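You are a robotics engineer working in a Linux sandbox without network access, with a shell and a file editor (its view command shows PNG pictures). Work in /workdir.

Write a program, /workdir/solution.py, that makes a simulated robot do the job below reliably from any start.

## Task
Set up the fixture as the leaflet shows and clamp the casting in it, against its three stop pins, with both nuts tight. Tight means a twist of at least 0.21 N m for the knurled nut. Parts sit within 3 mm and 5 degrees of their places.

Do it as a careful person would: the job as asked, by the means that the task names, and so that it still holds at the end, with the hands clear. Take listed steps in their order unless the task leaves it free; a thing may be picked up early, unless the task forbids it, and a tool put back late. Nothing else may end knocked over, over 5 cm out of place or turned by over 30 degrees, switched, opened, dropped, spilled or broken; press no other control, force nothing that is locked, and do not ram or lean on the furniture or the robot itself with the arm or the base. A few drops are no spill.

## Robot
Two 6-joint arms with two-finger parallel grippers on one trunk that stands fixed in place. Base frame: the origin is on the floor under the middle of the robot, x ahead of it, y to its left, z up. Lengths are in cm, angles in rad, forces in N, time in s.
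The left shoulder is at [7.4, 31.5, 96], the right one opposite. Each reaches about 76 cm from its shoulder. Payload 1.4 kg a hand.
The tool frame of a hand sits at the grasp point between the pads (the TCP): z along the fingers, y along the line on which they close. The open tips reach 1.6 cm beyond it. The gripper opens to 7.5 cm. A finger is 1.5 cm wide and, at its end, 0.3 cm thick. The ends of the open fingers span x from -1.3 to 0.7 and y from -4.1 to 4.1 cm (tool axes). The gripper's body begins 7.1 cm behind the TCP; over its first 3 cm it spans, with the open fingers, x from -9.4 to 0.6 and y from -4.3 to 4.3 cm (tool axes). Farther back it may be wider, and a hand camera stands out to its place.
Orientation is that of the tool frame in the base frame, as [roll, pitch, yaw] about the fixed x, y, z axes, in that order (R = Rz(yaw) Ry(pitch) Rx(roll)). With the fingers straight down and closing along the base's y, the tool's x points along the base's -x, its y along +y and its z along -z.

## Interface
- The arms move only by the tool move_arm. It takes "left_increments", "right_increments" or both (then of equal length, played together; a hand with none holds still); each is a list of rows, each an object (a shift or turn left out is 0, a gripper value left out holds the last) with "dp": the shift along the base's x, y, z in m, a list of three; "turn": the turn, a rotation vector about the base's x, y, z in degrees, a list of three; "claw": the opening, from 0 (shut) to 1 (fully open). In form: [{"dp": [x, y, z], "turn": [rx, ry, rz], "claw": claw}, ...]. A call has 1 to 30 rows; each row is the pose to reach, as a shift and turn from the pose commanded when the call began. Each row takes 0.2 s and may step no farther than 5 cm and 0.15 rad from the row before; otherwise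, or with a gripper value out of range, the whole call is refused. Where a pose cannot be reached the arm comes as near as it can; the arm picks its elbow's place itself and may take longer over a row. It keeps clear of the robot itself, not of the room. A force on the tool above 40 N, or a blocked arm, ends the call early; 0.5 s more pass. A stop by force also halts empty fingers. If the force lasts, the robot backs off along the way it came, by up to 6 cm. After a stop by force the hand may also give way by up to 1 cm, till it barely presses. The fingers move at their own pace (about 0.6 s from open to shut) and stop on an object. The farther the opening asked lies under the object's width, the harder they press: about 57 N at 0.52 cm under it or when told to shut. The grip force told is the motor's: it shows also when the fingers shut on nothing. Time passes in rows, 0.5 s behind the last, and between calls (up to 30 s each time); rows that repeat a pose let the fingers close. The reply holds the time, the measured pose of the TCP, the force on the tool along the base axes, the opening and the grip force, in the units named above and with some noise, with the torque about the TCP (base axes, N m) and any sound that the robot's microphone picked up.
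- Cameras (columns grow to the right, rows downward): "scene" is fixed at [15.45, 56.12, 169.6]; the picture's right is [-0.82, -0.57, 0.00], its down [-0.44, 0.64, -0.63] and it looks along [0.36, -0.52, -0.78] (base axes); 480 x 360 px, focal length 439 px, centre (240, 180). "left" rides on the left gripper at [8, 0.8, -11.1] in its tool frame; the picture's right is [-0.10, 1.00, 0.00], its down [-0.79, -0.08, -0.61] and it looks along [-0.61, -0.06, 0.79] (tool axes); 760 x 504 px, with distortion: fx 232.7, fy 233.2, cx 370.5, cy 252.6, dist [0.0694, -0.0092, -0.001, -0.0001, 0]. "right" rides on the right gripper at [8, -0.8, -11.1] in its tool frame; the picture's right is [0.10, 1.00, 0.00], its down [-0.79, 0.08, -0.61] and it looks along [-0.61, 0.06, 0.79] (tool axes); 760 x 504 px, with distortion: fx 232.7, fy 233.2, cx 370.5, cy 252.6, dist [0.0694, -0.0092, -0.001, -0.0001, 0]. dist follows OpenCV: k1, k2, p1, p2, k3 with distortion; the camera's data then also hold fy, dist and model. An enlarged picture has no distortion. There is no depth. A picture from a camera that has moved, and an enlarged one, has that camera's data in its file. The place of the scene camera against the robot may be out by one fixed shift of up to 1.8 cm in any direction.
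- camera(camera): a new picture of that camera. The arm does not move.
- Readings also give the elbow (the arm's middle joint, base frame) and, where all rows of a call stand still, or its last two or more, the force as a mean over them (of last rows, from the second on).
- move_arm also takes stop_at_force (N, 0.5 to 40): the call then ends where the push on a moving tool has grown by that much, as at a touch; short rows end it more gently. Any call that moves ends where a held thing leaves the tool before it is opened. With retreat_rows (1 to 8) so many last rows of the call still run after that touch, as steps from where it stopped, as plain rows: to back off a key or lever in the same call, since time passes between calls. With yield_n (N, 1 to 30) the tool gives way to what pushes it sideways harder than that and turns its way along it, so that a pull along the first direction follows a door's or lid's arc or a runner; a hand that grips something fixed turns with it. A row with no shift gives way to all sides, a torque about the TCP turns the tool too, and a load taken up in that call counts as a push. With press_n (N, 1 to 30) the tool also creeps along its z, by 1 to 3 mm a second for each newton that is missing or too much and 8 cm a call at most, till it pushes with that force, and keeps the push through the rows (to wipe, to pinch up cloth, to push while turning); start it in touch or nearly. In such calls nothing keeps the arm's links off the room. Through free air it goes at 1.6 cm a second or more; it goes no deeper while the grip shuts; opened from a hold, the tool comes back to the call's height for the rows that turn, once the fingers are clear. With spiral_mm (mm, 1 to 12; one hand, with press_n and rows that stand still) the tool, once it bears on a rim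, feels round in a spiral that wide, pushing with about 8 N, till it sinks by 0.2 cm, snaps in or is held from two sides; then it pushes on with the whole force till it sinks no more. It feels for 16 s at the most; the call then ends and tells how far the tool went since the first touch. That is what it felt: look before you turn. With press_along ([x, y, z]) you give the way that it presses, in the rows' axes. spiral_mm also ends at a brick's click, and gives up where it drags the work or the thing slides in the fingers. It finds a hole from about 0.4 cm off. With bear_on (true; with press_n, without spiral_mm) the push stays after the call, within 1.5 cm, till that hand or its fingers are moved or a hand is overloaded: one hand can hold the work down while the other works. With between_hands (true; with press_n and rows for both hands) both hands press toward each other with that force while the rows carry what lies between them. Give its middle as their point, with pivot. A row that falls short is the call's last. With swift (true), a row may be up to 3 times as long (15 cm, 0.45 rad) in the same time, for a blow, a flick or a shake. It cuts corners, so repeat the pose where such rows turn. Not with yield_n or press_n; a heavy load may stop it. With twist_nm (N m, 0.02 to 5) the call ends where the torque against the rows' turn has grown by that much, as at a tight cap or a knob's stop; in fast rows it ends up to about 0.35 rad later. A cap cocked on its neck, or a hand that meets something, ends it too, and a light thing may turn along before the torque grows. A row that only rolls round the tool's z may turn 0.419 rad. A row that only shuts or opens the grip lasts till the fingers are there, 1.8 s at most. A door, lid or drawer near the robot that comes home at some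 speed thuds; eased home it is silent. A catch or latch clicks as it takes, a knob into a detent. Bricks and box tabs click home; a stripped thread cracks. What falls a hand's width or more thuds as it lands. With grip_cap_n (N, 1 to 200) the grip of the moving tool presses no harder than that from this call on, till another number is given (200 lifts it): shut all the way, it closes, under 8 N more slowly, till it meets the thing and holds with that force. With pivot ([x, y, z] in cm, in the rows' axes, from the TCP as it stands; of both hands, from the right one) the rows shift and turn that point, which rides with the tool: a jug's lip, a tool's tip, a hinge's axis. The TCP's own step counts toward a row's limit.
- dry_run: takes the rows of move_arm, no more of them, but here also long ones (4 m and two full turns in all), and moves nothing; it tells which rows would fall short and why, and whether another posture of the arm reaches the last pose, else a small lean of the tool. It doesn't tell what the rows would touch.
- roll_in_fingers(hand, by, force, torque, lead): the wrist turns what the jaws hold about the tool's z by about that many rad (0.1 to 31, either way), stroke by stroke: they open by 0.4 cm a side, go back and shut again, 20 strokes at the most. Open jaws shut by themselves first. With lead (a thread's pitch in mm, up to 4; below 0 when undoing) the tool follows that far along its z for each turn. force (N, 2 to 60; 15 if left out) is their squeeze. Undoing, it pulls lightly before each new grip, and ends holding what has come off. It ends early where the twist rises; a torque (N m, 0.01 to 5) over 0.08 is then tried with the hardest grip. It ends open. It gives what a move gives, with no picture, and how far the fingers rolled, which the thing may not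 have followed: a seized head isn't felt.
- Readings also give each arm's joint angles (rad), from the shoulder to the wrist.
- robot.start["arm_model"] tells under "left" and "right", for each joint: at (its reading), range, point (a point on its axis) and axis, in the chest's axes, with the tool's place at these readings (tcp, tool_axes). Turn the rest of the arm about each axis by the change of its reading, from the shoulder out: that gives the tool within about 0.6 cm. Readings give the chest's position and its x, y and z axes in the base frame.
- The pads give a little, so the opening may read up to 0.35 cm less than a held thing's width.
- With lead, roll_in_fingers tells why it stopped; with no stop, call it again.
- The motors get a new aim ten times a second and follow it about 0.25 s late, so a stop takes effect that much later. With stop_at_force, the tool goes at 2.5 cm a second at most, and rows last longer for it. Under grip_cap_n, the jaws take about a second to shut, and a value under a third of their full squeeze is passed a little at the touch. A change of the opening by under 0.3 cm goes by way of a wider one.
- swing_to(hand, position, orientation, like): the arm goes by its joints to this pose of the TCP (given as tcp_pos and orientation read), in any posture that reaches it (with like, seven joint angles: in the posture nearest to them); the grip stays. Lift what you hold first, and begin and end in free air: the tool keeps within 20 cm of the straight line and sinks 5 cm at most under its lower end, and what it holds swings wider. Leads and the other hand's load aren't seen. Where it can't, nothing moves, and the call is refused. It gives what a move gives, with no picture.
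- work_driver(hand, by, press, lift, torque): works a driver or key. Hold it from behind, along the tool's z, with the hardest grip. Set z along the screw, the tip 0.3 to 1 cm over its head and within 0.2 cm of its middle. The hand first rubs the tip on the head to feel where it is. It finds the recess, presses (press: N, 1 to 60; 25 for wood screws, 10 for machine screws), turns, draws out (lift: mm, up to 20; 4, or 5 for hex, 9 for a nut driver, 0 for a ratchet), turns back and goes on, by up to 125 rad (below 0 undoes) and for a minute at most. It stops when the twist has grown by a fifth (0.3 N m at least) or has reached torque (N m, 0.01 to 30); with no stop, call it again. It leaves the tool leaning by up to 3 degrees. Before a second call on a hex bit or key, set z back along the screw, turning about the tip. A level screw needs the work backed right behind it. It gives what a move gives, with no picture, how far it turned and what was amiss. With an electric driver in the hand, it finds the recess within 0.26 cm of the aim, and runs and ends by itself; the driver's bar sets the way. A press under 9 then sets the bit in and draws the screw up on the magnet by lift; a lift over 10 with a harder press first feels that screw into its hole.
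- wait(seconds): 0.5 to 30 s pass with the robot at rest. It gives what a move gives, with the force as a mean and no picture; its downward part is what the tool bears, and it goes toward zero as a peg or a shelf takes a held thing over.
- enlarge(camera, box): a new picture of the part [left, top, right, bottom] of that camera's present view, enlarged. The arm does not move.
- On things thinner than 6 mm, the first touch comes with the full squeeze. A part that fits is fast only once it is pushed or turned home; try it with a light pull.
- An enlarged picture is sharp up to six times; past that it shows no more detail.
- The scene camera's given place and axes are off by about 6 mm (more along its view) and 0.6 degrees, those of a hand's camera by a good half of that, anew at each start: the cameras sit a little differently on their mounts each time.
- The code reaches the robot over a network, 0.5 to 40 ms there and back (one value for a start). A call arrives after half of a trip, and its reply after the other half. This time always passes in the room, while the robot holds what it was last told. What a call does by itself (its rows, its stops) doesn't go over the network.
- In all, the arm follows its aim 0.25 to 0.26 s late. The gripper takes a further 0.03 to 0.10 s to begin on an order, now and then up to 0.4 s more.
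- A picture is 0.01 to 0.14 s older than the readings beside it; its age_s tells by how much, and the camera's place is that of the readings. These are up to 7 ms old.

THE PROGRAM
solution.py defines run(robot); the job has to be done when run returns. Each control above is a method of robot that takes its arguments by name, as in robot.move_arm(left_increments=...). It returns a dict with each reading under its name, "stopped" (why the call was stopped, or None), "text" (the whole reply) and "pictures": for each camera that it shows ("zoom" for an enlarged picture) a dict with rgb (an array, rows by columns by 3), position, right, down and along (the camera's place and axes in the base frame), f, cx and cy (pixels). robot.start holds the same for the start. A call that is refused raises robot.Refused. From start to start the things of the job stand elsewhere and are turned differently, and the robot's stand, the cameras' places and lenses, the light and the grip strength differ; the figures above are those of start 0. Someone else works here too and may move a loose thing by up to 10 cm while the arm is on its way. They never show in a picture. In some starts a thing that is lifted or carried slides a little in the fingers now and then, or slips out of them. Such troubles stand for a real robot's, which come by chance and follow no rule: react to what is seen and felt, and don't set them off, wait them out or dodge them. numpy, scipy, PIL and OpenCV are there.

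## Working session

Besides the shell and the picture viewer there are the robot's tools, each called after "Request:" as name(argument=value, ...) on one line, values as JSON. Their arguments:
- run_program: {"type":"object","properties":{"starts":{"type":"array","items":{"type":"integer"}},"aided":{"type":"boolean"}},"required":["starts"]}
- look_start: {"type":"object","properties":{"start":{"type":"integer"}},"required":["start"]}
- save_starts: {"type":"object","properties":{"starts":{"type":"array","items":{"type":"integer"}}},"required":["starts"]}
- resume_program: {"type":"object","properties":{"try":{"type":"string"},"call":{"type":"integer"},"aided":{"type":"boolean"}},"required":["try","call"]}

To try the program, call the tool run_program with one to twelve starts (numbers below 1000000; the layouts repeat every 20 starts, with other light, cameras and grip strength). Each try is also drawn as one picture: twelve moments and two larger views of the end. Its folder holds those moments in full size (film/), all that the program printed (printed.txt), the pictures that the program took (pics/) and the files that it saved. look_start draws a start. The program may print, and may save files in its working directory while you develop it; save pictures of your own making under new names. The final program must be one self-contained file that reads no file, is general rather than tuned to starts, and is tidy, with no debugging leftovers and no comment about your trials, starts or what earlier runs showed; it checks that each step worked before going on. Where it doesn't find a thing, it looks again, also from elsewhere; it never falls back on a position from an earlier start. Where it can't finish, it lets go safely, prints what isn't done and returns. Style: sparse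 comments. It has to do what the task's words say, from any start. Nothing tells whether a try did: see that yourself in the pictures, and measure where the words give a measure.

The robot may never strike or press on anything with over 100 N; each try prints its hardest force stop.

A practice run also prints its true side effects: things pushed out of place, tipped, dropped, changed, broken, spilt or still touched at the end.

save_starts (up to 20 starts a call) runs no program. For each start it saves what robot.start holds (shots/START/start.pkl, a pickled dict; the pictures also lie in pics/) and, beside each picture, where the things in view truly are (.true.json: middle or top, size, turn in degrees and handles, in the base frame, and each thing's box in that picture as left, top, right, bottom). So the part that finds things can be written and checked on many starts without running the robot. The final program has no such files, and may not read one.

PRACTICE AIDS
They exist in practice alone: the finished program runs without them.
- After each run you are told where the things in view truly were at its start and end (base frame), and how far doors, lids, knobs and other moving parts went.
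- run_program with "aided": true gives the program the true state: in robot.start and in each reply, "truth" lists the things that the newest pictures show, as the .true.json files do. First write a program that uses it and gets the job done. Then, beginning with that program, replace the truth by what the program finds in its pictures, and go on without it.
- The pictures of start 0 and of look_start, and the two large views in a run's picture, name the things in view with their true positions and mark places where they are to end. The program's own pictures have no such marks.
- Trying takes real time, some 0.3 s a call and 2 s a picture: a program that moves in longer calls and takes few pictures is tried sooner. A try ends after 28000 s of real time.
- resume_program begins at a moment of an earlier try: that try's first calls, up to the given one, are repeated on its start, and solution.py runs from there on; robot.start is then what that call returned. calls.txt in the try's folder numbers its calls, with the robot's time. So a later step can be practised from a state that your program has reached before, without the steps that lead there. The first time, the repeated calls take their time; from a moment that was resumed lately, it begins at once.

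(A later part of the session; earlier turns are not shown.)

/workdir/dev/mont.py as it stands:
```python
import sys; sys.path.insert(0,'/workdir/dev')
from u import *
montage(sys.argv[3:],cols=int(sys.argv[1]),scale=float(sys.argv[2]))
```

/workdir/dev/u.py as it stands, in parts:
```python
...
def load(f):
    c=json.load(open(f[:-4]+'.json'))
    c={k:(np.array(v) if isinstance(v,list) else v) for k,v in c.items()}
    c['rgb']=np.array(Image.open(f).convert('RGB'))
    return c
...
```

Request:
run_program(starts=[2,3])

```text
start 2: the program ran to its end; ended at 1355 s after 661 calls; force stops 0; side effects: none; picture: runs/030_start2/film.png
truly, at the start (base frame, cm): rest pad middle [53.3, 31.7, 76.0], turned -90.0 degrees; rest pad middle [53.3, 22.7, 76.0], turned -90.0 degrees; rest pad middle [58.7, 27.2, 76.0], turned -90.0 degrees; stop pin middle [58.7, 31.7, 77.3], turned -90.0 degrees; stop pin middle [58.8, 18.3, 77.3], turned -90.0 degrees; stop pin middle [53.3, 18.3, 77.3], turned -90.0 degrees; heel post middle [53.3, 27.2, 77.1], turned -90.0 degrees; heel post middle [58.7, 22.8, 77.1], turned -90.0 degrees; master casting middle [54.1, -24.2, 76.3], turned -101.0 degrees; strap clamp middle [56.3, -37.9, 76.2], turned -92.0 degrees; thick washer middle [53.4, 39.5, 76.1], turned -90.0 degrees; strap clamp middle [55.8, -42.9, 76.2], turned -90.0 degrees; thick washer middle [58.6, 39.5, 76.1], turned -90.0 degrees; knurled nut middle [40.2, 26.3, 74.9], turned -83.0 degrees; knurled nut middle [42.0, 16.3, 74.9], turned -93.0 degrees
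truly, at the end (base frame, cm): rest pad middle [52.0, -6.0, 76.0], turned -130.0 degrees; rest pad middle [55.9, 3.5, 76.0], turned -91.0 degrees; rest pad middle [48.1, 3.5, 76.0], turned -103.0 degrees; stop pin middle [50.0, -9.3, 77.3], turned -137.0 degrees; stop pin middle [57.8, 7.2, 77.3], turned -83.0 degrees; stop pin middle [57.8, -5.5, 77.3], turned -96.0 degrees; heel post middle [61.8, 3.5, 77.1], turned -94.0 degrees; heel post middle [42.2, 3.5, 77.1], turned -88.0 degrees; master casting middle [52.1, -0.1, 79.7], turned -90.0 degrees; strap clamp middle [58.9, 3.5, 79.6], turned -90.0 degrees; thick washer middle [58.9, 3.4, 80.5], turned -129.0 degrees; strap clamp middle [45.1, 3.6, 79.6], turned 90.0 degrees; thick washer middle [45.2, 3.5, 80.5], turned -180.0 degrees; knurled nut middle [58.9, 3.5, 81.7], turned -150.0 degrees; knurled nut middle [45.1, 3.5, 81.7], turned -154.0 degrees
The casting is clamped against its stop pins, and both nuts are tight.

start 3: the program ran to its end; ended at 1313 s after 686 calls; force stops 0; side effects: none; picture: runs/030_start3/film.png
truly, at the start (base frame, cm): rest pad middle [53.3, 31.7, 76.0], turned -90.0 degrees; rest pad middle [53.3, 22.7, 76.0], turned -90.0 degrees; rest pad middle [58.7, 27.2, 76.0], turned -90.0 degrees; stop pin middle [58.7, 31.7, 77.3], turned -90.0 degrees; stop pin middle [58.8, 18.3, 77.3], turned -90.0 degrees; stop pin middle [53.3, 18.3, 77.3], turned -90.0 degrees; heel post middle [53.3, 27.2, 77.1], turned -90.0 degrees; heel post middle [58.7, 22.8, 77.1], turned -90.0 degrees; master casting middle [57.8, -24.9, 76.3], turned -92.0 degrees; strap clamp middle [56.6, -37.0, 76.2], turned -88.0 degrees; thick washer middle [53.4, 39.5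, 76.1], turned -90.0 degrees; strap clamp middle [55.3, -43.9, 76.2], turned -90.0 degrees; thick washer middle [58.6, 39.5, 76.1], turned -90.0 degrees; knurled nut middle [40.5, 23.7, 74.9], turned -82.0 degrees; knurled nut middle [47.2, 21.6, 74.9], turned -97.0 degrees
truly, at the end (base frame, cm): rest pad middle [52.0, -6.0, 76.0], turned -130.0 degrees; rest pad middle [55.9, 3.5, 76.0], turned -94.0 degrees; rest pad middle [48.1, 3.5, 76.0], turned -103.0 degrees; stop pin middle [50.0, -9.3, 77.3], turned -136.0 degrees; stop pin middle [57.8, 7.2, 77.3], turned -124.0 degrees; stop pin middle [57.8, -5.5, 77.3], turned -124.0 degrees; heel post middle [61.8, 3.5, 77.1], turned -104.0 degrees; heel post middle [42.2, 3.5, 77.1], turned -87.0 degrees; master casting middle [52.1, -0.1, 79.7], turned -90.0 degrees; strap clamp middle [58.9, 3.4, 79.6], turned -88.0 degrees; thick washer middle [58.9, 3.4, 80.5], turned -133.0 degrees; strap clamp middle [45.1, 3.6, 79.6], turned 90.0 degrees; thick washer middle [45.1, 3.6, 80.5], turned 180.0 degrees; knurled nut middle [58.9, 3.5, 81.7], turned -126.0 degrees; knurled nut middle [47.2, 21.6, 74.9], turned -97.0 degrees; leaflet middle [77.0, -8.4, 87.3], turned -89.0 degrees
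far knurled nut: row 2 steps farther than a row can; nothing moved.
While freeing the hands: row 1 steps farther than a row can; nothing moved.
While freeing the hands: row 1 steps farther than a row can; nothing moved.
While freeing the hands: row 1 steps farther than a row can; nothing moved.
far knurled nut: row 1 steps farther than a row can; nothing moved.
While freeing the hands: row 1 steps farther than a row can; nothing moved.
While freeing the hands: row 1 steps farther than a row can; nothing moved.
While freeing the hands: row 1 steps farther than a row can; nothing moved.
far knurled nut: row 1 steps farther than a row can; nothing moved.
While freeing the hands: row 1 steps farther than a row can; nothing moved.
While freeing the hands: row 1 steps farther than a row can; nothing moved.
While freeing the hands: row 1 steps farther than a row can; nothing moved.
While freeing the hands: row 1 steps farther than a row can; nothing moved.
While freeing the hands: row 1 steps farther than a row can; nothing moved.
While freeing the hands: row 1 steps farther than a row can; nothing moved.
Not done: far knurled nut, near knurled nut.
```

```bash
cd /workdir; for s in 2 3; do echo == $s; grep -E "STEP|WITHDRAW|HUNT|EXAMINE|MOVE|STOPPED|TEXT" runs/030_start$s/dbg.txt | cut -c1-220; done; tail -70 runs/030_start3/dbg.txt | cut -c1-200
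```

```text
== 2
000 STEP finding the plate and the parts 0.0 0.13
022 STEP rest pad 1 45.4 65.87
063 STEP rest pad 2 93.7 143.17
089 STEP rest pad 3 134.5 204.89
122 STEP stop pin 1 186.8 275.66
149 STEP stop pin 2 229.7 327.47
180 STEP stop pin 3 275.1 377.44
213 STEP heel post 1 324.7 436.01
241 STEP heel post 2 372.4 494.8
274 STEP casting 427.6 557.94
303 STEP far strap 477.1 630.37
367 STEP near strap 579.3 759.67
410 STEP far washer 660.8 874.89
436 STEP near washer 707.8 950.65
477 STEP far knurled nut 773.2 1054.97
564 STOPPED stopped in row 16 (left hand): the torque grew by the amount asked; the commanded pose is now the measured one
568 STOPPED stopped in row 10 (left hand): the torque grew by the amount asked; the commanded pose is now the measured one
571 STOPPED stopped in row 4 (left hand): the torque grew by the amount asked; the commanded pose is now the measured one
574 STOPPED stopped in row 3 (left hand): the torque grew by the amount asked; the commanded pose is now the measured one
578 STEP near knurled nut 1073.9 1484.47
650 STOPPED stopped in row 10 (left hand): the torque grew by the amount asked; the commanded pose is now the measured one
653 STOPPED stopped in row 3 (left hand): the torque grew by the amount asked; the commanded pose is now the measured one
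657 WITHDRAW None 1345.2 1862.19
== 3
000 STEP finding the plate and the parts 0.0 0.56
022 STEP rest pad 1 46.5 67.8
049 STEP rest pad 2 81.5 129.69
087 STEP rest pad 3 134.8 210.82
123 STEP stop pin 1 190.5 284.11
161 STEP stop pin 2 244.2 346.19
191 STEP stop pin 3 289.5 395.79
219 STEP heel post 1 335.5 453.98
247 STEP heel post 2 382.8 509.51
279 STEP casting 435.0 571.8
290 EXAMINE casting [  5.78 -27.44  -0.13] True casting [ -3.87 -27.95  -2.49] lean1 yaw-12
321 STEP far strap 517.0 678.68
409 STEP near strap 644.2 836.68
440 EXAMINE strap [-8.91 -6.66  0.46] True strap [-8.71 -6.50 -0.21] lean1 yaw110
470 STEP far washer 756.4 991.84
502 STEP near washer 807.3 1062.87
539 STEP far knurled nut 869.4 1167.26
635 STOPPED stopped in row 10 (left hand): the torque grew by the amount asked; the commanded pose is now the measured one
637 STOPPED stopped in row 10 (left hand): the torque grew by the amount asked; the commanded pose is now the measured one
641 STOPPED stopped in row 11 (left hand): the torque grew by the amount asked; the commanded pose is now the measured one
643 STOPPED stopped in row 10 (left hand): the torque grew by the amount asked; the commanded pose is now the measured one
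645 STOPPED stopped in row 9 (left hand): the torque grew by the amount asked; the commanded pose is now the measured one
647 STOPPED stopped in row 10 (left hand): the torque grew by the amount asked; the commanded pose is now the measured one
649 STOPPED stopped in row 10 (left hand): the torque grew by the amount asked; the commanded pose is now the measured one
653 STOPPED stopped in row 10 (left hand): the torque grew by the amount asked; the commanded pose is now the measured one
655 STOPPED stopped in row 10 (left hand): the torque grew by the amount asked; the commanded pose is now the measured one
657 STOPPED stopped in row 9 (left hand): the torque grew by the amount asked; the commanded pose is now the measured one
659 STOPPED stopped in row 8 (left hand): the torque grew by the amount asked; the commanded pose is now the measured one
661 STOPPED stopped in row 9 (left hand): the torque grew by the amount asked; the commanded pose is now the measured one
665 STOPPED stopped in row 9 (left hand): the torque grew by the amount asked; the commanded pose is now the measured one
667 STOPPED stopped in row 8 (left hand): the torque grew by the amount asked; the commanded pose is now the measured one
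670 TEXT left hand out of reach, approached as far as the arm can: row 1 (row 1: the arm can't take that pose from this posture; short by 0.0 cm and 0.052 rad)
670 WITHDRAW row 2 steps farther than a row can; nothing moved 1310.0 1905.61
671 WITHDRAW row 1 steps farther than a row can; nothing moved 1311.3 1908.03
671 WITHDRAW row 1 steps farther than a row can; nothing moved 1311.3 1909.89
671 WITHDRAW None 1311.3 1911.04
596  reg l True 0.55 83 [-0.02  0.23  0.22 -0.29  0.25  0.29]
596 INSPECT knurled nut 0.33 0.28 0.28 None
598  reg l False 0.45 76 [ 0.00  0.00  0.00  0.00  0.00  0.00]
598  reg l False 0.46 77 [ 0.00  0.00  0.00  0.00  0.00  0.00]
598  reg l False 0.46 77 [ 0.00  0.00  0.00  0.00  0.00  0.00]
598  reg l False 0.46 78 [ 0.00  0.00  0.00  0.00  0.00  0.00]
598  reg l False 0.46 78 [ 0.00  0.00  0.00  0.00  0.00  0.00]
598 INSPECT knurled nut 0.42 0.34 0.36 None
600   nudge [ 0.20  0.26  0.11] -> [-0.01  0.16  0.04] [-0.00  0.20 -0.10]
601   grip 0 2.81 50.9 [ 0.17  0.25  0.00  0.47 -0.35  0.41]
603   turn 0.3 100.0 False 5.25 [-0.80  0.10  1.40] 1053.7
605   turn 0.3 99.9 False 5.21 [-13.80   3.70   2.10] 1063.0
607   turn 0.3 99.88 False 5.18 [-12.30   3.60   2.70] 1073.7
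609   turn 0.3 99.49 False 5.14 [-6.90  3.50  5.60] 1083.9
611   turn 0.3 100.15 False 5.11 [-13.30   3.90   2.70] 1093.7
613  reg l True 0.67 83 [ 0.23 -0.38 -0.38 -0.24 -0.71 -0.71]
613 INSPECT knurled nut 0.45 0.39 0.58* [-0.03 -0.05  0.27 -0.16  0.81 -0.00]
615   turn 0.3 99.64 False 5.35 [-9.60  3.20  3.00] 1105.6
617   turn 0.3 99.89 False 5.31 [-10.90   3.30   2.50] 1114.8
619   turn 0.3 100.2 False 5.28 [-3.10  0.70  1.40] 1123.7
621   turn 0.3 100.23 False 5.24 [-9.90  3.40  0.90] 1132.6
623   turn 0.3 100.76 False 5.21 [-10.30   2.40  -0.10] 1142.9
625  reg l True 0.67 89 [-0.19  0.17  0.21  0.25  0.53  0.15]
625 INSPECT knurled nut 0.37 0.43 0.45 None
627  reg l True 0.56 83 [ 0.12  0.03  0.13 -0.09 -0.35  0.29]
627 INSPECT knurled nut 0.45 0.34 0.61* [ 0.01  0.29  0.23  0.41 -0.20 -0.00]
629   turn 0.3 98.9 False 5.4 [-14.10   5.30   5.90] 1159.9
631   turn 0.3 100.65 False 5.36 [-6.90  0.90 -0.90] 1170.2
633   turn 0.3 100.86 False 5.33 [-9.70  2.50 -0.30] 1181.0
635 STOPPED stopped in row 10 (left hand): the torque grew by the amount asked; the commanded pose is now the measured one
635   turn 0.3 54.59 True 5.31 [ 2.50 -1.50  1.90] 1189.8
637 STOPPED stopped in row 10 (left hand): the torque grew by the amount asked; the commanded pose is now the measured one
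637   turn 0.3 55.75 True 5.29 [ 4.30 -4.10  1.80] 1197.3
639  reg l True 0.62 83 [ 0.11 -0.00 -0.21 -0.24 -0.06 -0.64]
639 INSPECT knurled nut 0.67* 0.59 0.43 [-0.04 -0.07 -0.16 -0.49  0.94  0.00]
641 STOPPED stopped in row 11 (left hand): the torque grew by the amount asked; the commanded pose is now the measured one
641   turn 0.3 63.54 True 5.11 [ 3.70 -0.70  2.90] 1208.5
643 STOPPED stopped in row 10 (left hand): the torque grew by the amount asked; the commanded pose is now the measured one
643   turn 0.3 57.37 True 5.09 [ 4.40 -3.80  2.10] 1216.0
645 STOPPED stopped in row 9 (left hand): the torque grew by the amount asked; the commanded pose is now the measured one
645   turn 0.3 51.95 True 5.07 [-2.50  0.80  2.40] 1223.2
647 STOPPED stopped in row 10 (left hand): the torque grew by the amount asked; the commanded pose is now the measured one
647   turn 0.3 56.85 True 5.05 [ 2.50 -2.10  2.30] 1229.9
649 STOPPED stopped in row 10 (left hand): the torque grew by the amount asked; the commanded pose is now the measured one
649   turn 0.3 53.68 True 5.03 [-0.20 -1.00  2.90] 1236.6
651  reg l True 0.62 77 [ 0.03 -0.11 -0.05 -0.11 -0.27 -0.01]
651 INSPECT knurled nut 0.63* 0.48 0.37 [-0.17  0.00  0.01 -0.45  0.51 -0.00]
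653 STOPPED stopped in row 10 (left hand): the torque grew by the amount asked; the commanded pose is now the measured one
653   turn 0.3 51.38 True 5.03 [-2.30  1.10  1.90] 1247.8
655 STOPPED stopped in row 10 (left hand): the torque grew by the amount asked; the commanded pose is now the measured one
655   turn 0.3 53.58 True 5.01 [ 2.20 -1.40  3.00] 1254.9
657 STOPPED stopped in row 9 (left hand): the torque grew by the amount asked; the commanded pose is now the measured one
657   turn 0.3 44.74 True 4.99 [-4.20  1.40  2.80] 1265.7
659 STOPPED stopped in row 8 (left hand): the torque grew by the amount asked; the commanded pose is now the measured one
659   turn 0.3 40.94 True 4.98 [-4.10  0.80  2.40] 1272.5
661 STOPPED stopped in row 9 (left hand): the torque grew by the amount asked; the commanded pose is now the measured one
661   turn 0.3 44.66 True 4.96 [-1.70  0.00 -1.30] 1278.9
663  reg l True 0.63 81 [ 0.00 -0.01  0.03  0.14  0.12  0.15]
663 INSPECT knurled nut 0.60* 0.39 0.36 [-0.07 -0.05  0.01 -0.45  0.88  0.00]
665 STOPPED stopped in row 9 (left hand): the torque grew by the amount asked; the commanded pose is now the measured one
665   turn 0.3 44.93 True 4.96 [-2.60  1.90  2.50] 1290.5
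667 STOPPED stopped in row 8 (left hand): the torque grew by the amount asked; the commanded pose is now the measured one
667   turn 0.3 39.74 True 4.94 [-4.20  1.10  0.70] 1297.9
669   turn 0.3 100.7 False 4.91 [-8.80 -0.10 -0.70] 1308.5
670 TEXT left hand out of reach, approached as far as the arm can: row 1 (row 1: the arm can't take that pose from this posture; short by 0.0 cm and 0.052 rad)
670 WITHDRAW row 2 steps farther than a row can; nothing moved 1310.0 1905.61
671   grip 6.15 6.13 0.1 [ 0.06 -0.04  0.07 -0.15 -0.09  0.16]
671 WITHDRAW row 1 steps farther than a row can; nothing moved 1311.3 1908.03
671 WITHDRAW row 1 steps farther than a row can; nothing moved 1311.3 1909.89
671 WITHDRAW None 1311.3 1911.04
```

View /workdir/runs/030_start2/film.png

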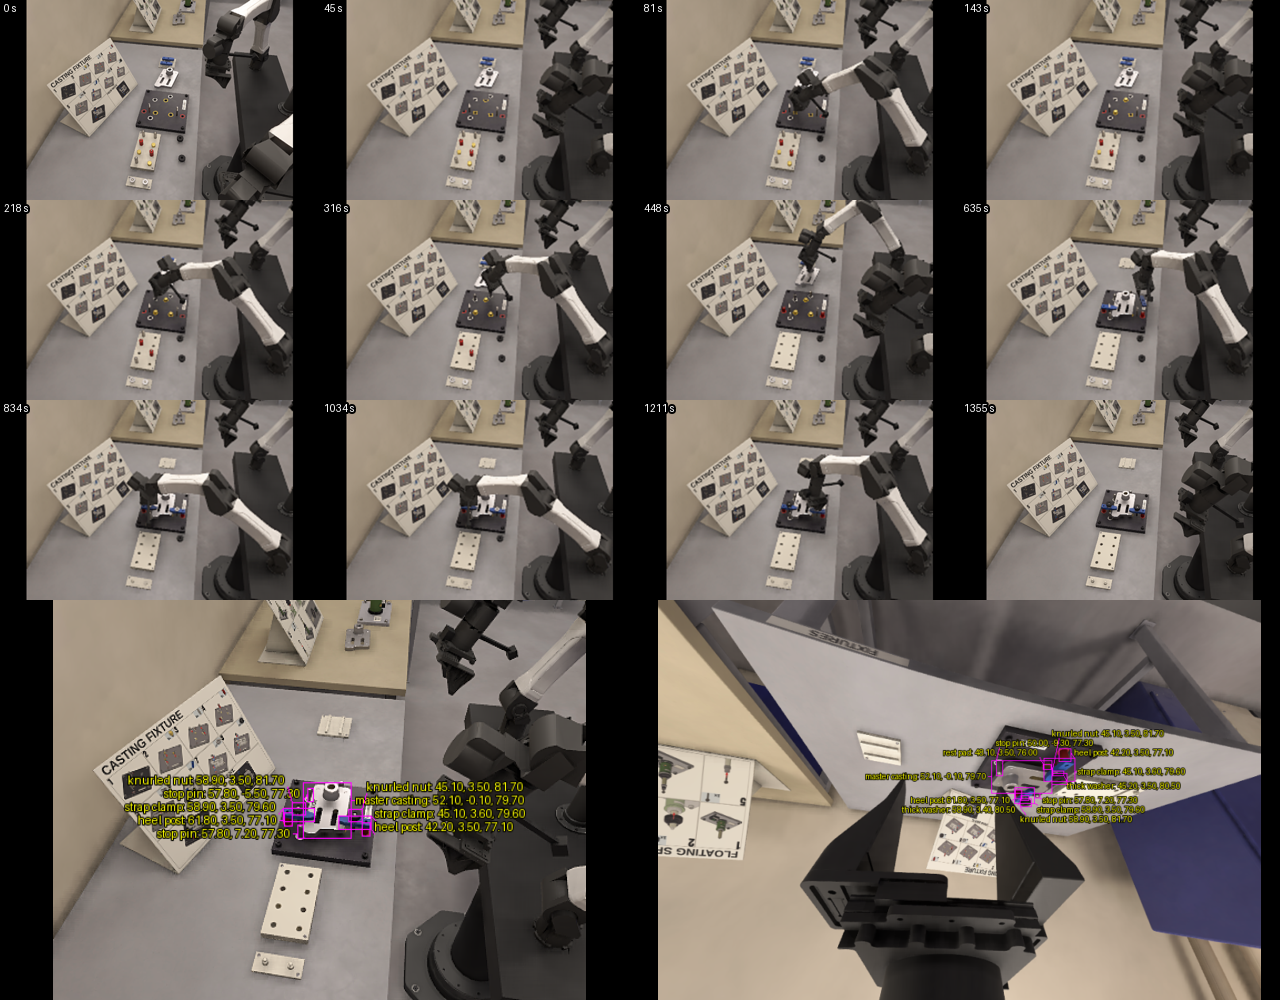

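```bash
cd /workdir; python3 - <<'EOF'
import pickle,numpy as np
np.set_printoptions(precision=3,suppress=True,linewidth=200)
start,log=pickle.load(open('runs/030_start3/log.pkl','rb'))
for i in range(664,len(log)):
    n,k,r=log[i]
    rows=k.get('left_increments')
    print(i+1,n,{a:b for a,b in k.items() if 'incr' not in a},len(rows) if rows else None,r.get('stopped'))
    if rows:
        print('  rows',np.array([x['turn'] for x in rows[:3]]).tolist(),np.array(rows[-1]['turn']),np.array(rows[-1]['dp'])*100)
    print('  ',r.get('left_joint angles'),r.get('left_tcp_pos'),r.get('left_orientation'))
print(log[669][2]['text'])
print(start['arm_model']['left']['range'])
EOF
tail -12 runs/030_start3/calls.txt | cut -c1-300; sed -n '/STEP far knurled/,/596 INSPECT/p' runs/030_start3/dbg.txt | grep -v nudge | cut -c1-200
```

```text
665 move_arm {'grip_cap_n': 14, 'twist_nm': 0.3} 15 stopped in row 9 (left hand): the torque grew by the amount asked; the commanded pose is now the measured one
  rows [[0.0, 0.0, 0.0], [-0.39573049550091494, 0.7710616007976729, -6.64426645864518], [-0.0437669677549938, -0.15270728704462122, -14.554604379315556]] [  2.162  -7.506 -97.865] [1.835 2.912 0.058]
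   [0.469, 0.916, 0.0, 1.325, 0.12, 1.63, 0.049] [59.52, 3.78, 81.36] [3.131, 0.78, 2.74]
666 move_arm {'grip_cap_n': 200} 9 None
  rows [[0.0, 0.0, 0.0], [-1.828043463164337, -0.34922112564491414, -2.149149699578957], [-1.4927127589472484, 0.9389753492685096, 5.784547506866149]] [-2.676  4.088 43.84 ] [-0.951 -2.082 -0.406]
   [0.576, 1.141, 0.0, 0.812, 0.693, 2.129, 0.82] [59.11, 2.75, 81.62] [-3.102, 0.727, -2.737]
667 move_arm {'grip_cap_n': 14, 'twist_nm': 0.3} 15 stopped in row 8 (left hand): the torque grew by the amount asked; the commanded pose is now the measured one
  rows [[0.0, 0.0, 0.0], [-0.756234052971912, 0.6804649913465847, -7.579465415751439], [-0.397763415477362, -0.19350761910742514, -15.467400445618223]] [  1.962  -7.239 -98.628] [1.912 2.791 0.053]
   [0.471, 0.93, 0.0, 1.288, 0.161, 1.658, 0.124] [59.7, 3.71, 81.42] [-3.108, 0.766, 2.843]
668 move_arm {'grip_cap_n': 200} 8 None
  rows [[0.0, 0.0, 0.0], [-0.4497831259888548, -1.608900030046048, -0.06373075670137537], [-0.17558472229695238, -0.11865760340264253, 7.810953606638116]] [-0.872  2.924 39.774] [-1.122 -2.034 -0.487]
   [0.578, 1.15, 0.0, 0.796, 0.707, 2.142, 0.834] [59.09, 2.74, 81.58] [-3.105, 0.733, -2.726]
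669 move_arm {'grip_cap_n': 14, 'twist_nm': 0.3} 15 None
  rows [[0.0, 0.0, 0.0], [-0.6593842952487408, 0.436403929139514, -6.830555488200542], [-0.2990154796096845, -0.4599619461357175, -14.724983389168576]] [  2.051  -7.486 -98.011] [1.956 2.815 0.225]
   [0.339, 1.126, 0.0, 0.873, 0.606, 0.89, -0.834] [59.53, 2.71, 81.93] [3.117, 0.84, 1.765]
670 move_arm {'grip_cap_n': 200} 16 None
  rows [[0.0, 0.0, 0.0], [0.034059575687445394, -1.3914061206317783, -0.026853160681629837], [-0.6438415907380703, -1.144789607092417, 6.227833070263322]] [-2.182  7.329 97.88 ] [-1.97  -2.892 -0.116]
   [0.342, 1.126, 0.0, 0.873, 0.606, 0.885, -0.833] [59.4, 2.52, 82.0] [3.121, 0.843, 1.761]
671 move_arm {'grip_cap_n': 200} 2 None
  rows [[0.0, 0.0, 0.0], [0.0, 0.0, 0.0]] [0. 0. 0.] [0. 0. 0.]
   [0.34, 1.124, 0.0, 0.874, 0.6, 0.885, -0.829] [59.47, 2.54, 82.07] [3.119, 0.846, 1.763]
t: 1310.0
left_tcp_pos: [59.4, 2.52, 82.0]
left_orientation: [3.121, 0.843, 1.761]
left_wrist_force: [-1.5, 0.0, -0.3]
left_torque: [-0.04, 0.02, 0.02]
left_gripper_width: 4.55
left_finger_force: 0.0
left_joint angles: [0.342, 1.126, 0.0, 0.873, 0.606, 0.885, -0.833]
left_elbow: [30.21, 21.26, 107.27]
left hand out of reach, approached as far as the arm can: row 1 (row 1: the arm can't take that pose from this posture; short by 0.0 cm and 0.052 rad)
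right_tcp_pos: [25.37, -27.46, 101.03]
right_orientation: [3.138, 0.373, -3.037]
right_wrist_force: [0.3, -0.2, 0.1]
right_torque: [-0.04, 0.0, 0.05]
right_gripper_width: 7.45
right_finger_force: 0.1
right_joint angles: [0.131, -0.463, 0.0, 2.058, 1.173, 1.578, 0.023]
right_elbow: [-3.85, -31.4, 119.41]
left joints allow a turn about the tool's z of: [1.222, -1.047]
chest position: [-0.0, 0.01, 96.02]
chest axes: [[1.0, 0.0, 0.0], [0.0, 1.0, 0.0], [0.0, 0.0, 1.0]]
[[-2.58309, 3.01942], [-1.53589, 2.05949], [0.0, 0.0], [0.03491, 3.05433], [-1.53589, 1.53589], [0.03491, 3.10669], [-2.05949, 2.05949]]
660 1274.9 s move_arm
661 1278.9 s move_arm
662 1281.1 s move_arm
663 1281.2 s enlarge
664 1285.9 s move_arm
665 1290.5 s move_arm
666 1293.5 s move_arm
667 1297.9 s move_arm
668 1301.2 s move_arm
669 1308.5 s move_arm
670 1310.0 s move_arm
671 1311.3 s move_arm
539 STEP far knurled nut 869.4 1167.26
540   travel l [ 0.27  0.01 -0.26  0.22  0.41  0.33] elb 2.01 fr [ 0.05  0.41 -0.78  0.41  0.12  0.10] [ 0.16  0.97  0.64  0.38  0.32  0.29]
543 PLAN knurled nut [-11.53  23.68  -2.01] [ 7.00  3.50  5.55] h-10 t35 o5.0 m0.80 h-26 t35 o5.0 m0.80 2.59
544   travel l [-0.08 -0.07  0.30 -0.11 -0.65 -0.19] elb 2.41 fr [ 0.10  0.19 -0.68  0.35  0.11  0.08] [ 0.19  0.85  0.68  0.42  0.32  0.29]
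545  again knurled nut True 0.73* 0.34 0.41 [-0.33  0.19  0.15  0.75 -0.20 -0.00]
547  again knurled nut True 0.70* [ 0.40 -0.22 -0.13 -0.50  0.01 -0.00]
552   grip 0 2.84 51.2 [ 0.00 -0.01  0.00 -0.05  0.13  0.09]
553   go [-0.17  0.03  0.00 -0.03 -0.13 -0.00] F [-0.20  0.00 -3.50]
554   travel l [ 0.37  0.08  0.05 -0.09 -0.55 -0.17] elb 0.94 fr [ 0.14 -0.03 -0.74  0.36  0.06  0.13] [ 0.22  0.86  0.66  0.47  0.32  0.30]
555  reg l True 0.61 138 [-0.01  0.32  0.13 -0.03  0.31 -0.42]
555  held True 0.91* 0.76 0.89 [-0.00 -0.01  0.01 -0.28  0.19  0.19] at [ 6.58  3.72  8.46] 0.98 -15.97
556   go [ 0.27 -0.06  0.26 -0.08 -0.56 -0.03] F [ 0.60 -0.40  0.70]
557  reg l True 0.72 157 [ 0.07  0.02  0.05  0.02 -0.11  0.05]
557  held True 0.89* [ 0.01  0.00  0.00 -0.13 -0.05  0.09] at [ 6.77  3.59  6.43] 0.4 -15.64
564   go [ 0.10  0.03 -0.06  0.05 -0.10  0.02] F [-7.20  2.00 -1.30]
564   lift 0.51 [-0.11 -0.03]
565   go [ 0.03 -0.01  0.08  0.04  0.00  0.04] F [ 0.20 -2.00  1.80]
565   lift 0.27 [-0.03  0.01]
566   lift -0.11 [-0.02 -0.03]
568  reg l True 0.72 151 [-0.04 -0.01 -0.03  0.04  0.06 -0.01]
568  held True 0.92* [-0.00  0.00  0.01 -0.07  0.33  0.05] at [ 6.95  3.41  5.49] 0.28 -15.82
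568   lift -0.06 [-0.05 -0.09]
570  reg l True 0.6 84 [ 0.04 -0.00  0.10 -0.15 -0.13 -0.10]
570 INSPECT knurled nut 0.83* 0.37 0.40 [-0.10 -0.08 -0.02  0.18 -0.14 -0.00]
572   turn 0.3 99.94 False 5.5 [-7.60  1.10  0.00] 930.1
574   turn 0.3 100.08 False 5.46 [-11.10   2.00   0.70] 939.2
576   turn 0.3 100.2 False 5.43 [-9.80  0.90  1.40] 948.6
578   turn 0.3 100.19 False 5.39 [-1.00 -0.60  1.90] 958.2
580   turn 0.3 100.23 False 5.36 [-9.80  1.40  2.30] 968.1
582  reg l False 0.49 65 [ 0.00  0.00  0.00  0.00  0.00  0.00]
582  reg l False 0.52 71 [ 0.00  0.00  0.00  0.00  0.00  0.00]
582  reg l False 0.52 71 [ 0.00  0.00  0.00  0.00  0.00  0.00]
582  reg l True 0.58 86 [-0.79  0.67  0.25  1.48  2.01  1.06]
582 INSPECT knurled nut 0.47 0.35 0.55* [-0.10 -0.10  0.10  0.96  0.62 -0.00]
584   turn 0.3 100.06 False 5.42 [-9.90  2.40  0.70] 985.3
586   turn 0.3 99.77 False 5.38 [-9.50  2.70  1.60] 995.3
588   turn 0.3 99.81 False 5.35 [-10.80   2.20   0.10] 1004.9
590   turn 0.3 99.78 False 5.32 [-11.10   3.30   1.60] 1013.8
592   turn 0.3 99.75 False 5.28 [-3.80  0.70  1.70] 1022.6
594  reg l True 0.62 85 [-0.24  0.17  0.29  0.38  0.86  0.49]
594 INSPECT knurled nut 0.37 0.42 0.45 None
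596  reg l False 0.51 77 [ 0.00  0.00  0.00  0.00  0.00  0.00]
596  reg l False 0.49 74 [ 0.00  0.00  0.00  0.00  0.00  0.00]
596  reg l False 0.49 74 [ 0.00  0.00  0.00  0.00  0.00  0.00]
596  reg l True 0.55 83 [-0.02  0.23  0.22 -0.29  0.25  0.29]
596 INSPECT knurled nut 0.33 0.28 0.28 None
```

```bash
cd /workdir; ls runs/030_start3/o_{59,6[0-7]}*.jpg; python3 dev/mont.py 4 0.62 runs/030_start3/o_{594,596,598,613,625,627,639,651}.jpg
```

```text
runs/030_start3/o_594.jpg
runs/030_start3/o_596.jpg
runs/030_start3/o_598.jpg
runs/030_start3/o_613.jpg
runs/030_start3/o_625.jpg
runs/030_start3/o_627.jpg
runs/030_start3/o_639.jpg
runs/030_start3/o_651.jpg
runs/030_start3/o_663.jpg
```

View /tmp/m.png

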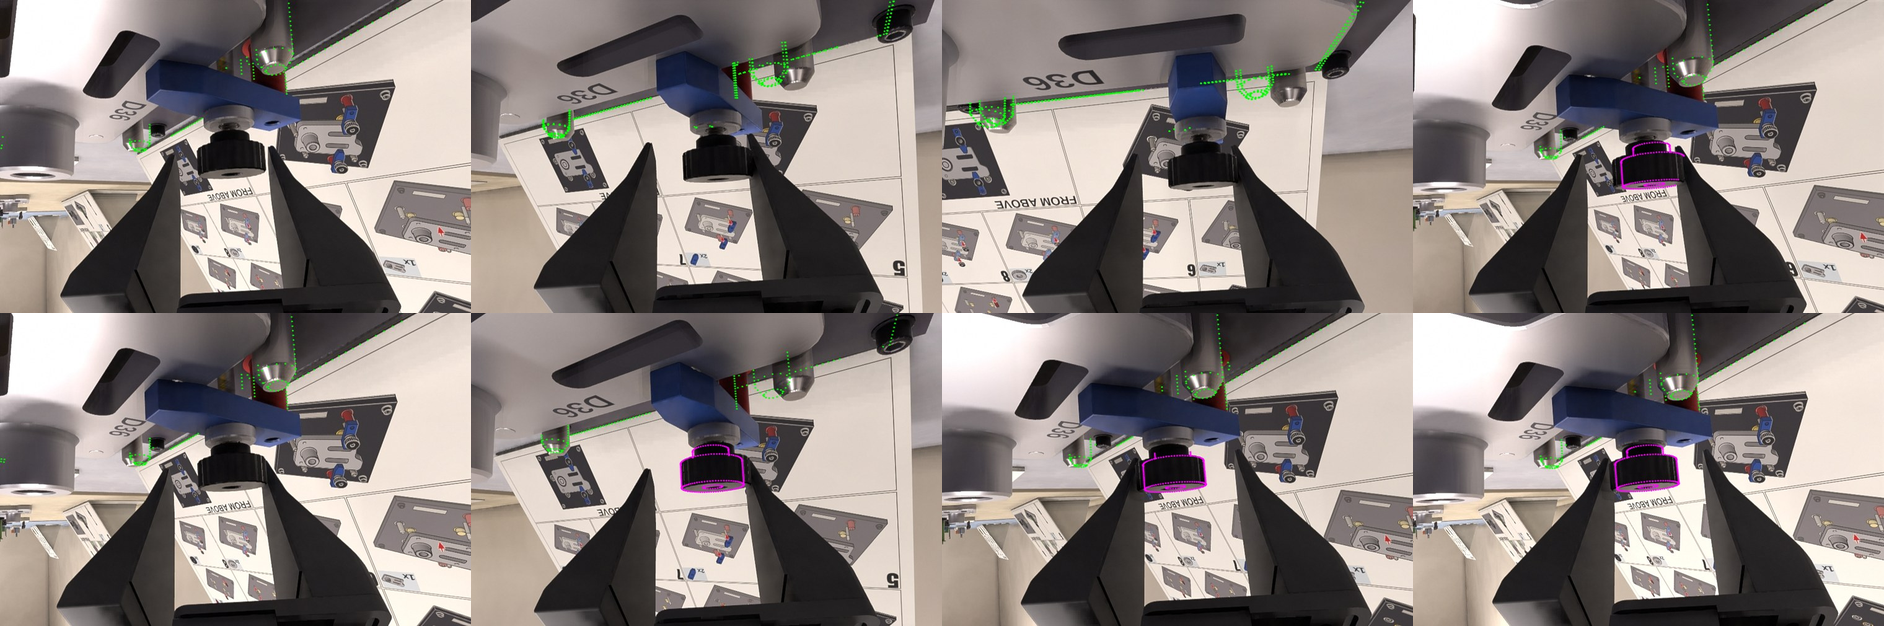

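```bash
cd /workdir; grep -h "TEXT" runs/0[12]*/dbg.txt runs/030*/dbg.txt | cut -c5-200 | sed 's/[0-9.]\+/N/g' | sort | uniq -c | sort -rn | head -20; grep -H "out of reach" runs/0*/dbg.txt | cut -c1-260 | head -30; sed -n '/STEP far knurled/,$p' runs/030_start2/dbg.txt | grep -E "reg|INSPECT|turn|STEP|grip" | cut -c1-150
```

```text
     21 TEXT heard: thud
      2 TEXT heard: thud, thud
      1 TEXT left hand out of reach, approached as far as the arm can: row N (row N: the arm is stretched; short by N cm and N rad)
      1 TEXT left hand out of reach, approached as far as the arm can: row N (row N: the arm can't take that pose from this posture; short by N cm and N rad)
      1 TEXT heard: thud, thud, thud, thud
runs/022_start6/dbg.txt:549 TEXT left hand out of reach, approached as far as the arm can: row 1 (row 1: the arm is stretched; short by 0.9 cm and 0.017 rad)
runs/030_start3/dbg.txt:670 TEXT left hand out of reach, approached as far as the arm can: row 1 (row 1: the arm can't take that pose from this posture; short by 0.0 cm and 0.052 rad)
477 STEP far knurled nut 773.2 1054.97
488   grip 0 2.86 55.1 [ 0.08 -0.03  0.06 -0.17 -0.23  0.18]
491  reg l True 0.71 147 [-0.04  0.21  0.04  0.07  0.25 -0.30]
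493  reg l True 0.73 162 [ 0.03  0.09  0.03  0.02  0.01  0.04]
496  reg l True 0.73 163 [-0.01  0.01 -0.00 -0.02  0.03  0.03]
501  reg l True 0.81 162 [-0.03 -0.07  0.01 -0.06  0.01 -0.13]
503  reg l True 0.7 97 [ 0.06  0.10  0.01 -0.00 -0.02  0.16]
503 INSPECT knurled nut 0.75* 0.48 0.40 [-0.11 -0.08 -0.04  0.22 -0.02 -0.00]
505   turn 0.3 99.23 False 5.48 [ 0.20 -1.50  0.90] 825.2
507   turn 0.3 99.42 False 5.44 [-2.90 -0.40  1.40] 834.1
509   turn 0.3 99.36 False 5.41 [-0.90 -0.80  0.80] 842.8
511   turn 0.3 99.28 False 5.38 [-2.60 -0.30  0.50] 851.6
513   turn 0.3 99.46 False 5.34 [-4.20 -0.30  1.10] 860.5
515  reg l True 0.78 100 [-0.03  0.00  0.02  0.05 -0.17 -0.12]
515 INSPECT knurled nut 0.79* 0.59 0.46 [-0.12 -0.10  0.00  0.18 -0.23  0.00]
517   turn 0.3 99.7 False 5.31 [-1.30  0.20  1.00] 872.2
519   turn 0.3 99.69 False 5.28 [-3.80 -0.20 -0.10] 881.0
521   turn 0.3 99.94 False 5.24 [-3.20  0.80  0.80] 889.7
523   turn 0.3 100.15 False 5.21 [-3.80  0.80  1.40] 898.6
525   turn 0.3 99.7 False 5.17 [-2.30 -1.20  0.70] 907.2
527  reg l True 0.73 94 [-0.05  0.02 -0.01  0.03 -0.10  0.27]
527 INSPECT knurled nut 0.78* 0.43 0.38 [-0.15 -0.06 -0.00  0.39 -0.50  0.00]
529   turn 0.3 99.81 False 5.13 [ 8.10 -1.90  3.40] 918.9
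531   turn 0.3 99.8 False 5.1 [-11.60   2.60   0.60] 928.2
533   turn 0.3 99.67 False 5.06 [-0.90 -0.30  0.50] 936.7
535   turn 0.3 99.76 False 5.03 [-3.30 -0.40  0.80] 945.4
537   turn 0.3 99.76 False 5.0 [ 2.60 -2.40  0.40] 954.3
539  reg l True 0.74 95 [-0.06 -0.01  0.04  0.13 -0.08  0.02]
539 INSPECT knurled nut 0.79* 0.44 0.38 [-0.17 -0.05  0.02  0.37 -0.48 -0.00]
541   turn 0.3 99.86 False 4.98 [-2.70 -0.60  0.00] 966.0
543   turn 0.3 100.12 False 4.94 [-0.90 -0.60 -0.10] 975.1
545   turn 0.3 99.68 False 4.91 [-2.00 -0.50  0.50] 984.0
547   turn 0.3 99.85 False 4.87 [ 3.50 -2.40  1.70] 993.2
549   turn 0.3 100.11 False 4.84 [-1.50 -0.60  1.30] 1001.9
551  reg l True 0.8 99 [-0.00  0.04 -0.04 -0.10 -0.10  0.14]
551 INSPECT knurled nut 0.74* 0.53 0.42 [-0.16 -0.06  0.01  0.19 -0.58  0.00]
553   turn 0.3 99.45 False 4.82 [-2.40 -0.60 -0.20] 1013.4
555   turn 0.3 99.6 False 4.78 [-3.40 -1.30 -0.10] 1022.2
557   turn 0.3 99.86 False 4.76 [-7.00 -0.30  0.00] 1033.7
559  reg l True 0.82 99 [-0.00  0.00  0.01 -0.00 -0.02 -0.05]
559 INSPECT knurled nut 0.82* 0.47 0.35 [-0.10 -0.05  0.01  0.16 -0.68  0.00]
563   grip 0 2.84 55.0 [-0.02  0.05  0.00  0.12  0.07  0.07]
564   turn 0.55 22.16 True 4.76 [-0.30 -0.50 -0.40] 1050.1
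567   grip 0 2.9 55.0 [ 0.05  0.03  0.15 -0.01 -0.27  0.11]
568   turn 0.35 13.23 True 4.76 [-0.40  0.60 -0.20] 1058.5
570   grip 0 2.9 54.9 [-0.01 -0.04  0.01  0.06  0.30  0.34]
571   turn 0.55 3.05 True 4.76 [ 1.30  0.30 -0.10] 1063.4
573   grip 0 2.87 54.9 [ 0.02 -0.08  0.00 -0.07 -0.04  0.04]
574   turn 0.35 0.78 True 4.76 [-0.80 -0.20 -0.70] 1067.2
576  reg l True 0.79 95 [ 0.05 -0.01  0.03 -0.18 -0.14 -0.01]
576 INSPECT knurled nut 0.77* 0.49 0.45 [-0.12 -0.08 -0.02  0.11 -0.81 -0.00]
577   grip 4.6 4.6 0.1 [ 0.02  0.01 -0.00 -0.01 -0.02  0.01]
578 STEP near knurled nut 1073.9 1484.47
591   grip 0 2.84 55.0 [ 0.09 -0.04  0.19 -0.11 -0.26 -0.00]
594  reg l True 0.74 281 [-0.08  0.02 -0.02 -0.31  0.65 -0.18]
596  reg l True 0.77 318 [ 0.05  0.01 -0.06  0.06  0.05  0.10]
600  reg l True 0.79 324 [ 0.02 -0.02  0.03 -0.02 -0.00 -0.01]
602  reg l True 0.69 222 [ 0.07  0.03 -0.02  0.11 -0.17  0.23]
602 INSPECT knurled nut 0.71* 0.59 0.70 [ 0.01  0.11 -0.03 -0.17  0.08  0.00]
604   turn 0.3 139.68 False 5.47 [ 2.40 -0.20  1.30] 1124.5
606   turn 0.3 139.34 False 5.42 [-3.80  3.80  0.20] 1135.7
608   turn 0.3 139.72 False 5.37 [-0.70  1.60  1.10] 1147.0
610   turn 0.3 139.33 False 5.32 [-5.70  4.10  0.90] 1158.5
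612   turn 0.3 139.63 False 5.27 [-5.20  4.10  1.10] 1169.5
614  reg l True 0.64 209 [-0.06 -0.06 -0.04  0.08  0.03 -0.18]
614 INSPECT knurled nut 0.55 0.69* 0.61 [ 0.11 -0.01 -0.12  0.53  0.24  0.00]
616   turn 0.3 139.88 False 5.1 [-4.90  3.00  0.00] 1183.3
618   turn 0.3 139.86 False 5.06 [-2.40  2.10  1.00] 1194.5
620   turn 0.3 139.65 False 5.01 [-3.30  4.20  1.40] 1205.6
622   turn 0.3 139.68 False 4.96 [ 0.10 -0.40  2.60] 1216.8
624   turn 0.3 139.9 False 4.91 [-3.90  3.50  0.70] 1227.9
626  reg l True 0.66 215 [ 0.01  0.00 -0.03 -0.05  0.04  0.09]
626 INSPECT knurled nut 0.78* 0.69 0.75 [ 0.01  0.08  0.09 -0.34  0.01  0.00]
628   turn 0.3 139.75 False 4.95 [-3.00  3.80  2.10] 1242.0
630   turn 0.3 139.87 False 4.9 [-2.80  2.50  2.10] 1253.3
632   turn 0.3 140.06 False 4.85 [-4.30  2.00  2.20] 1264.4
634   turn 0.3 139.83 False 4.8 [-3.80  1.40  0.90] 1275.5
636   turn 0.3 139.8 False 4.76 [-4.10  3.20  1.20] 1286.9
638  reg l True 0.63 215 [ 0.06  0.05 -0.00  0.05 -0.03 -0.03]
638 INSPECT knurled nut 0.81 0.80 0.82* [ 0.05  0.05 -0.04 -0.20 -0.44 -0.00]
640   grip 0 2.83 55.1 [ 0.00  0.02 -0.02  0.02  0.03  0.01]
641   turn 0.55 44.35 False 4.76 [-0.10  0.80  0.60] 1301.8
643   grip 0 2.91 54.3 [ 0.02  0.03 -0.00  0.06  0.05  0.33]
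644   turn 0.55 44.04 False 4.76 [-0.30  1.00  0.60] 1312.2
646   grip 0 2.84 55.0 [-0.03  0.06 -0.02  0.22  0.12 -0.03]
647   turn 0.55 41.31 False 4.76 [-0.30  1.30 -0.50] 1325.6
649   grip 0 2.86 54.9 [ 0.01  0.01  0.02  0.05 -0.03  0.30]
650   turn 0.55 11.84 True 4.76 [-0.30  0.10  0.00] 1333.8
652   grip 0 2.89 55.1 [ 0.03  0.19 -0.02  0.70 -0.00  0.29]
653   turn 0.35 0.71 True 4.76 [-0.40  1.50 -0.20] 1338.5
655  reg l True 0.64 217 [-0.02 -0.03 -0.00  0.15 -0.08  0.12]
655 INSPECT knurled nut 0.76 0.76 0.76* [ 0.05  0.03 -0.07 -0.45  0.02 -0.00]
656   grip 4.6 4.55 0.1 [-0.03 -0.03 -0.01  0.03 -0.00 -0.05]
```

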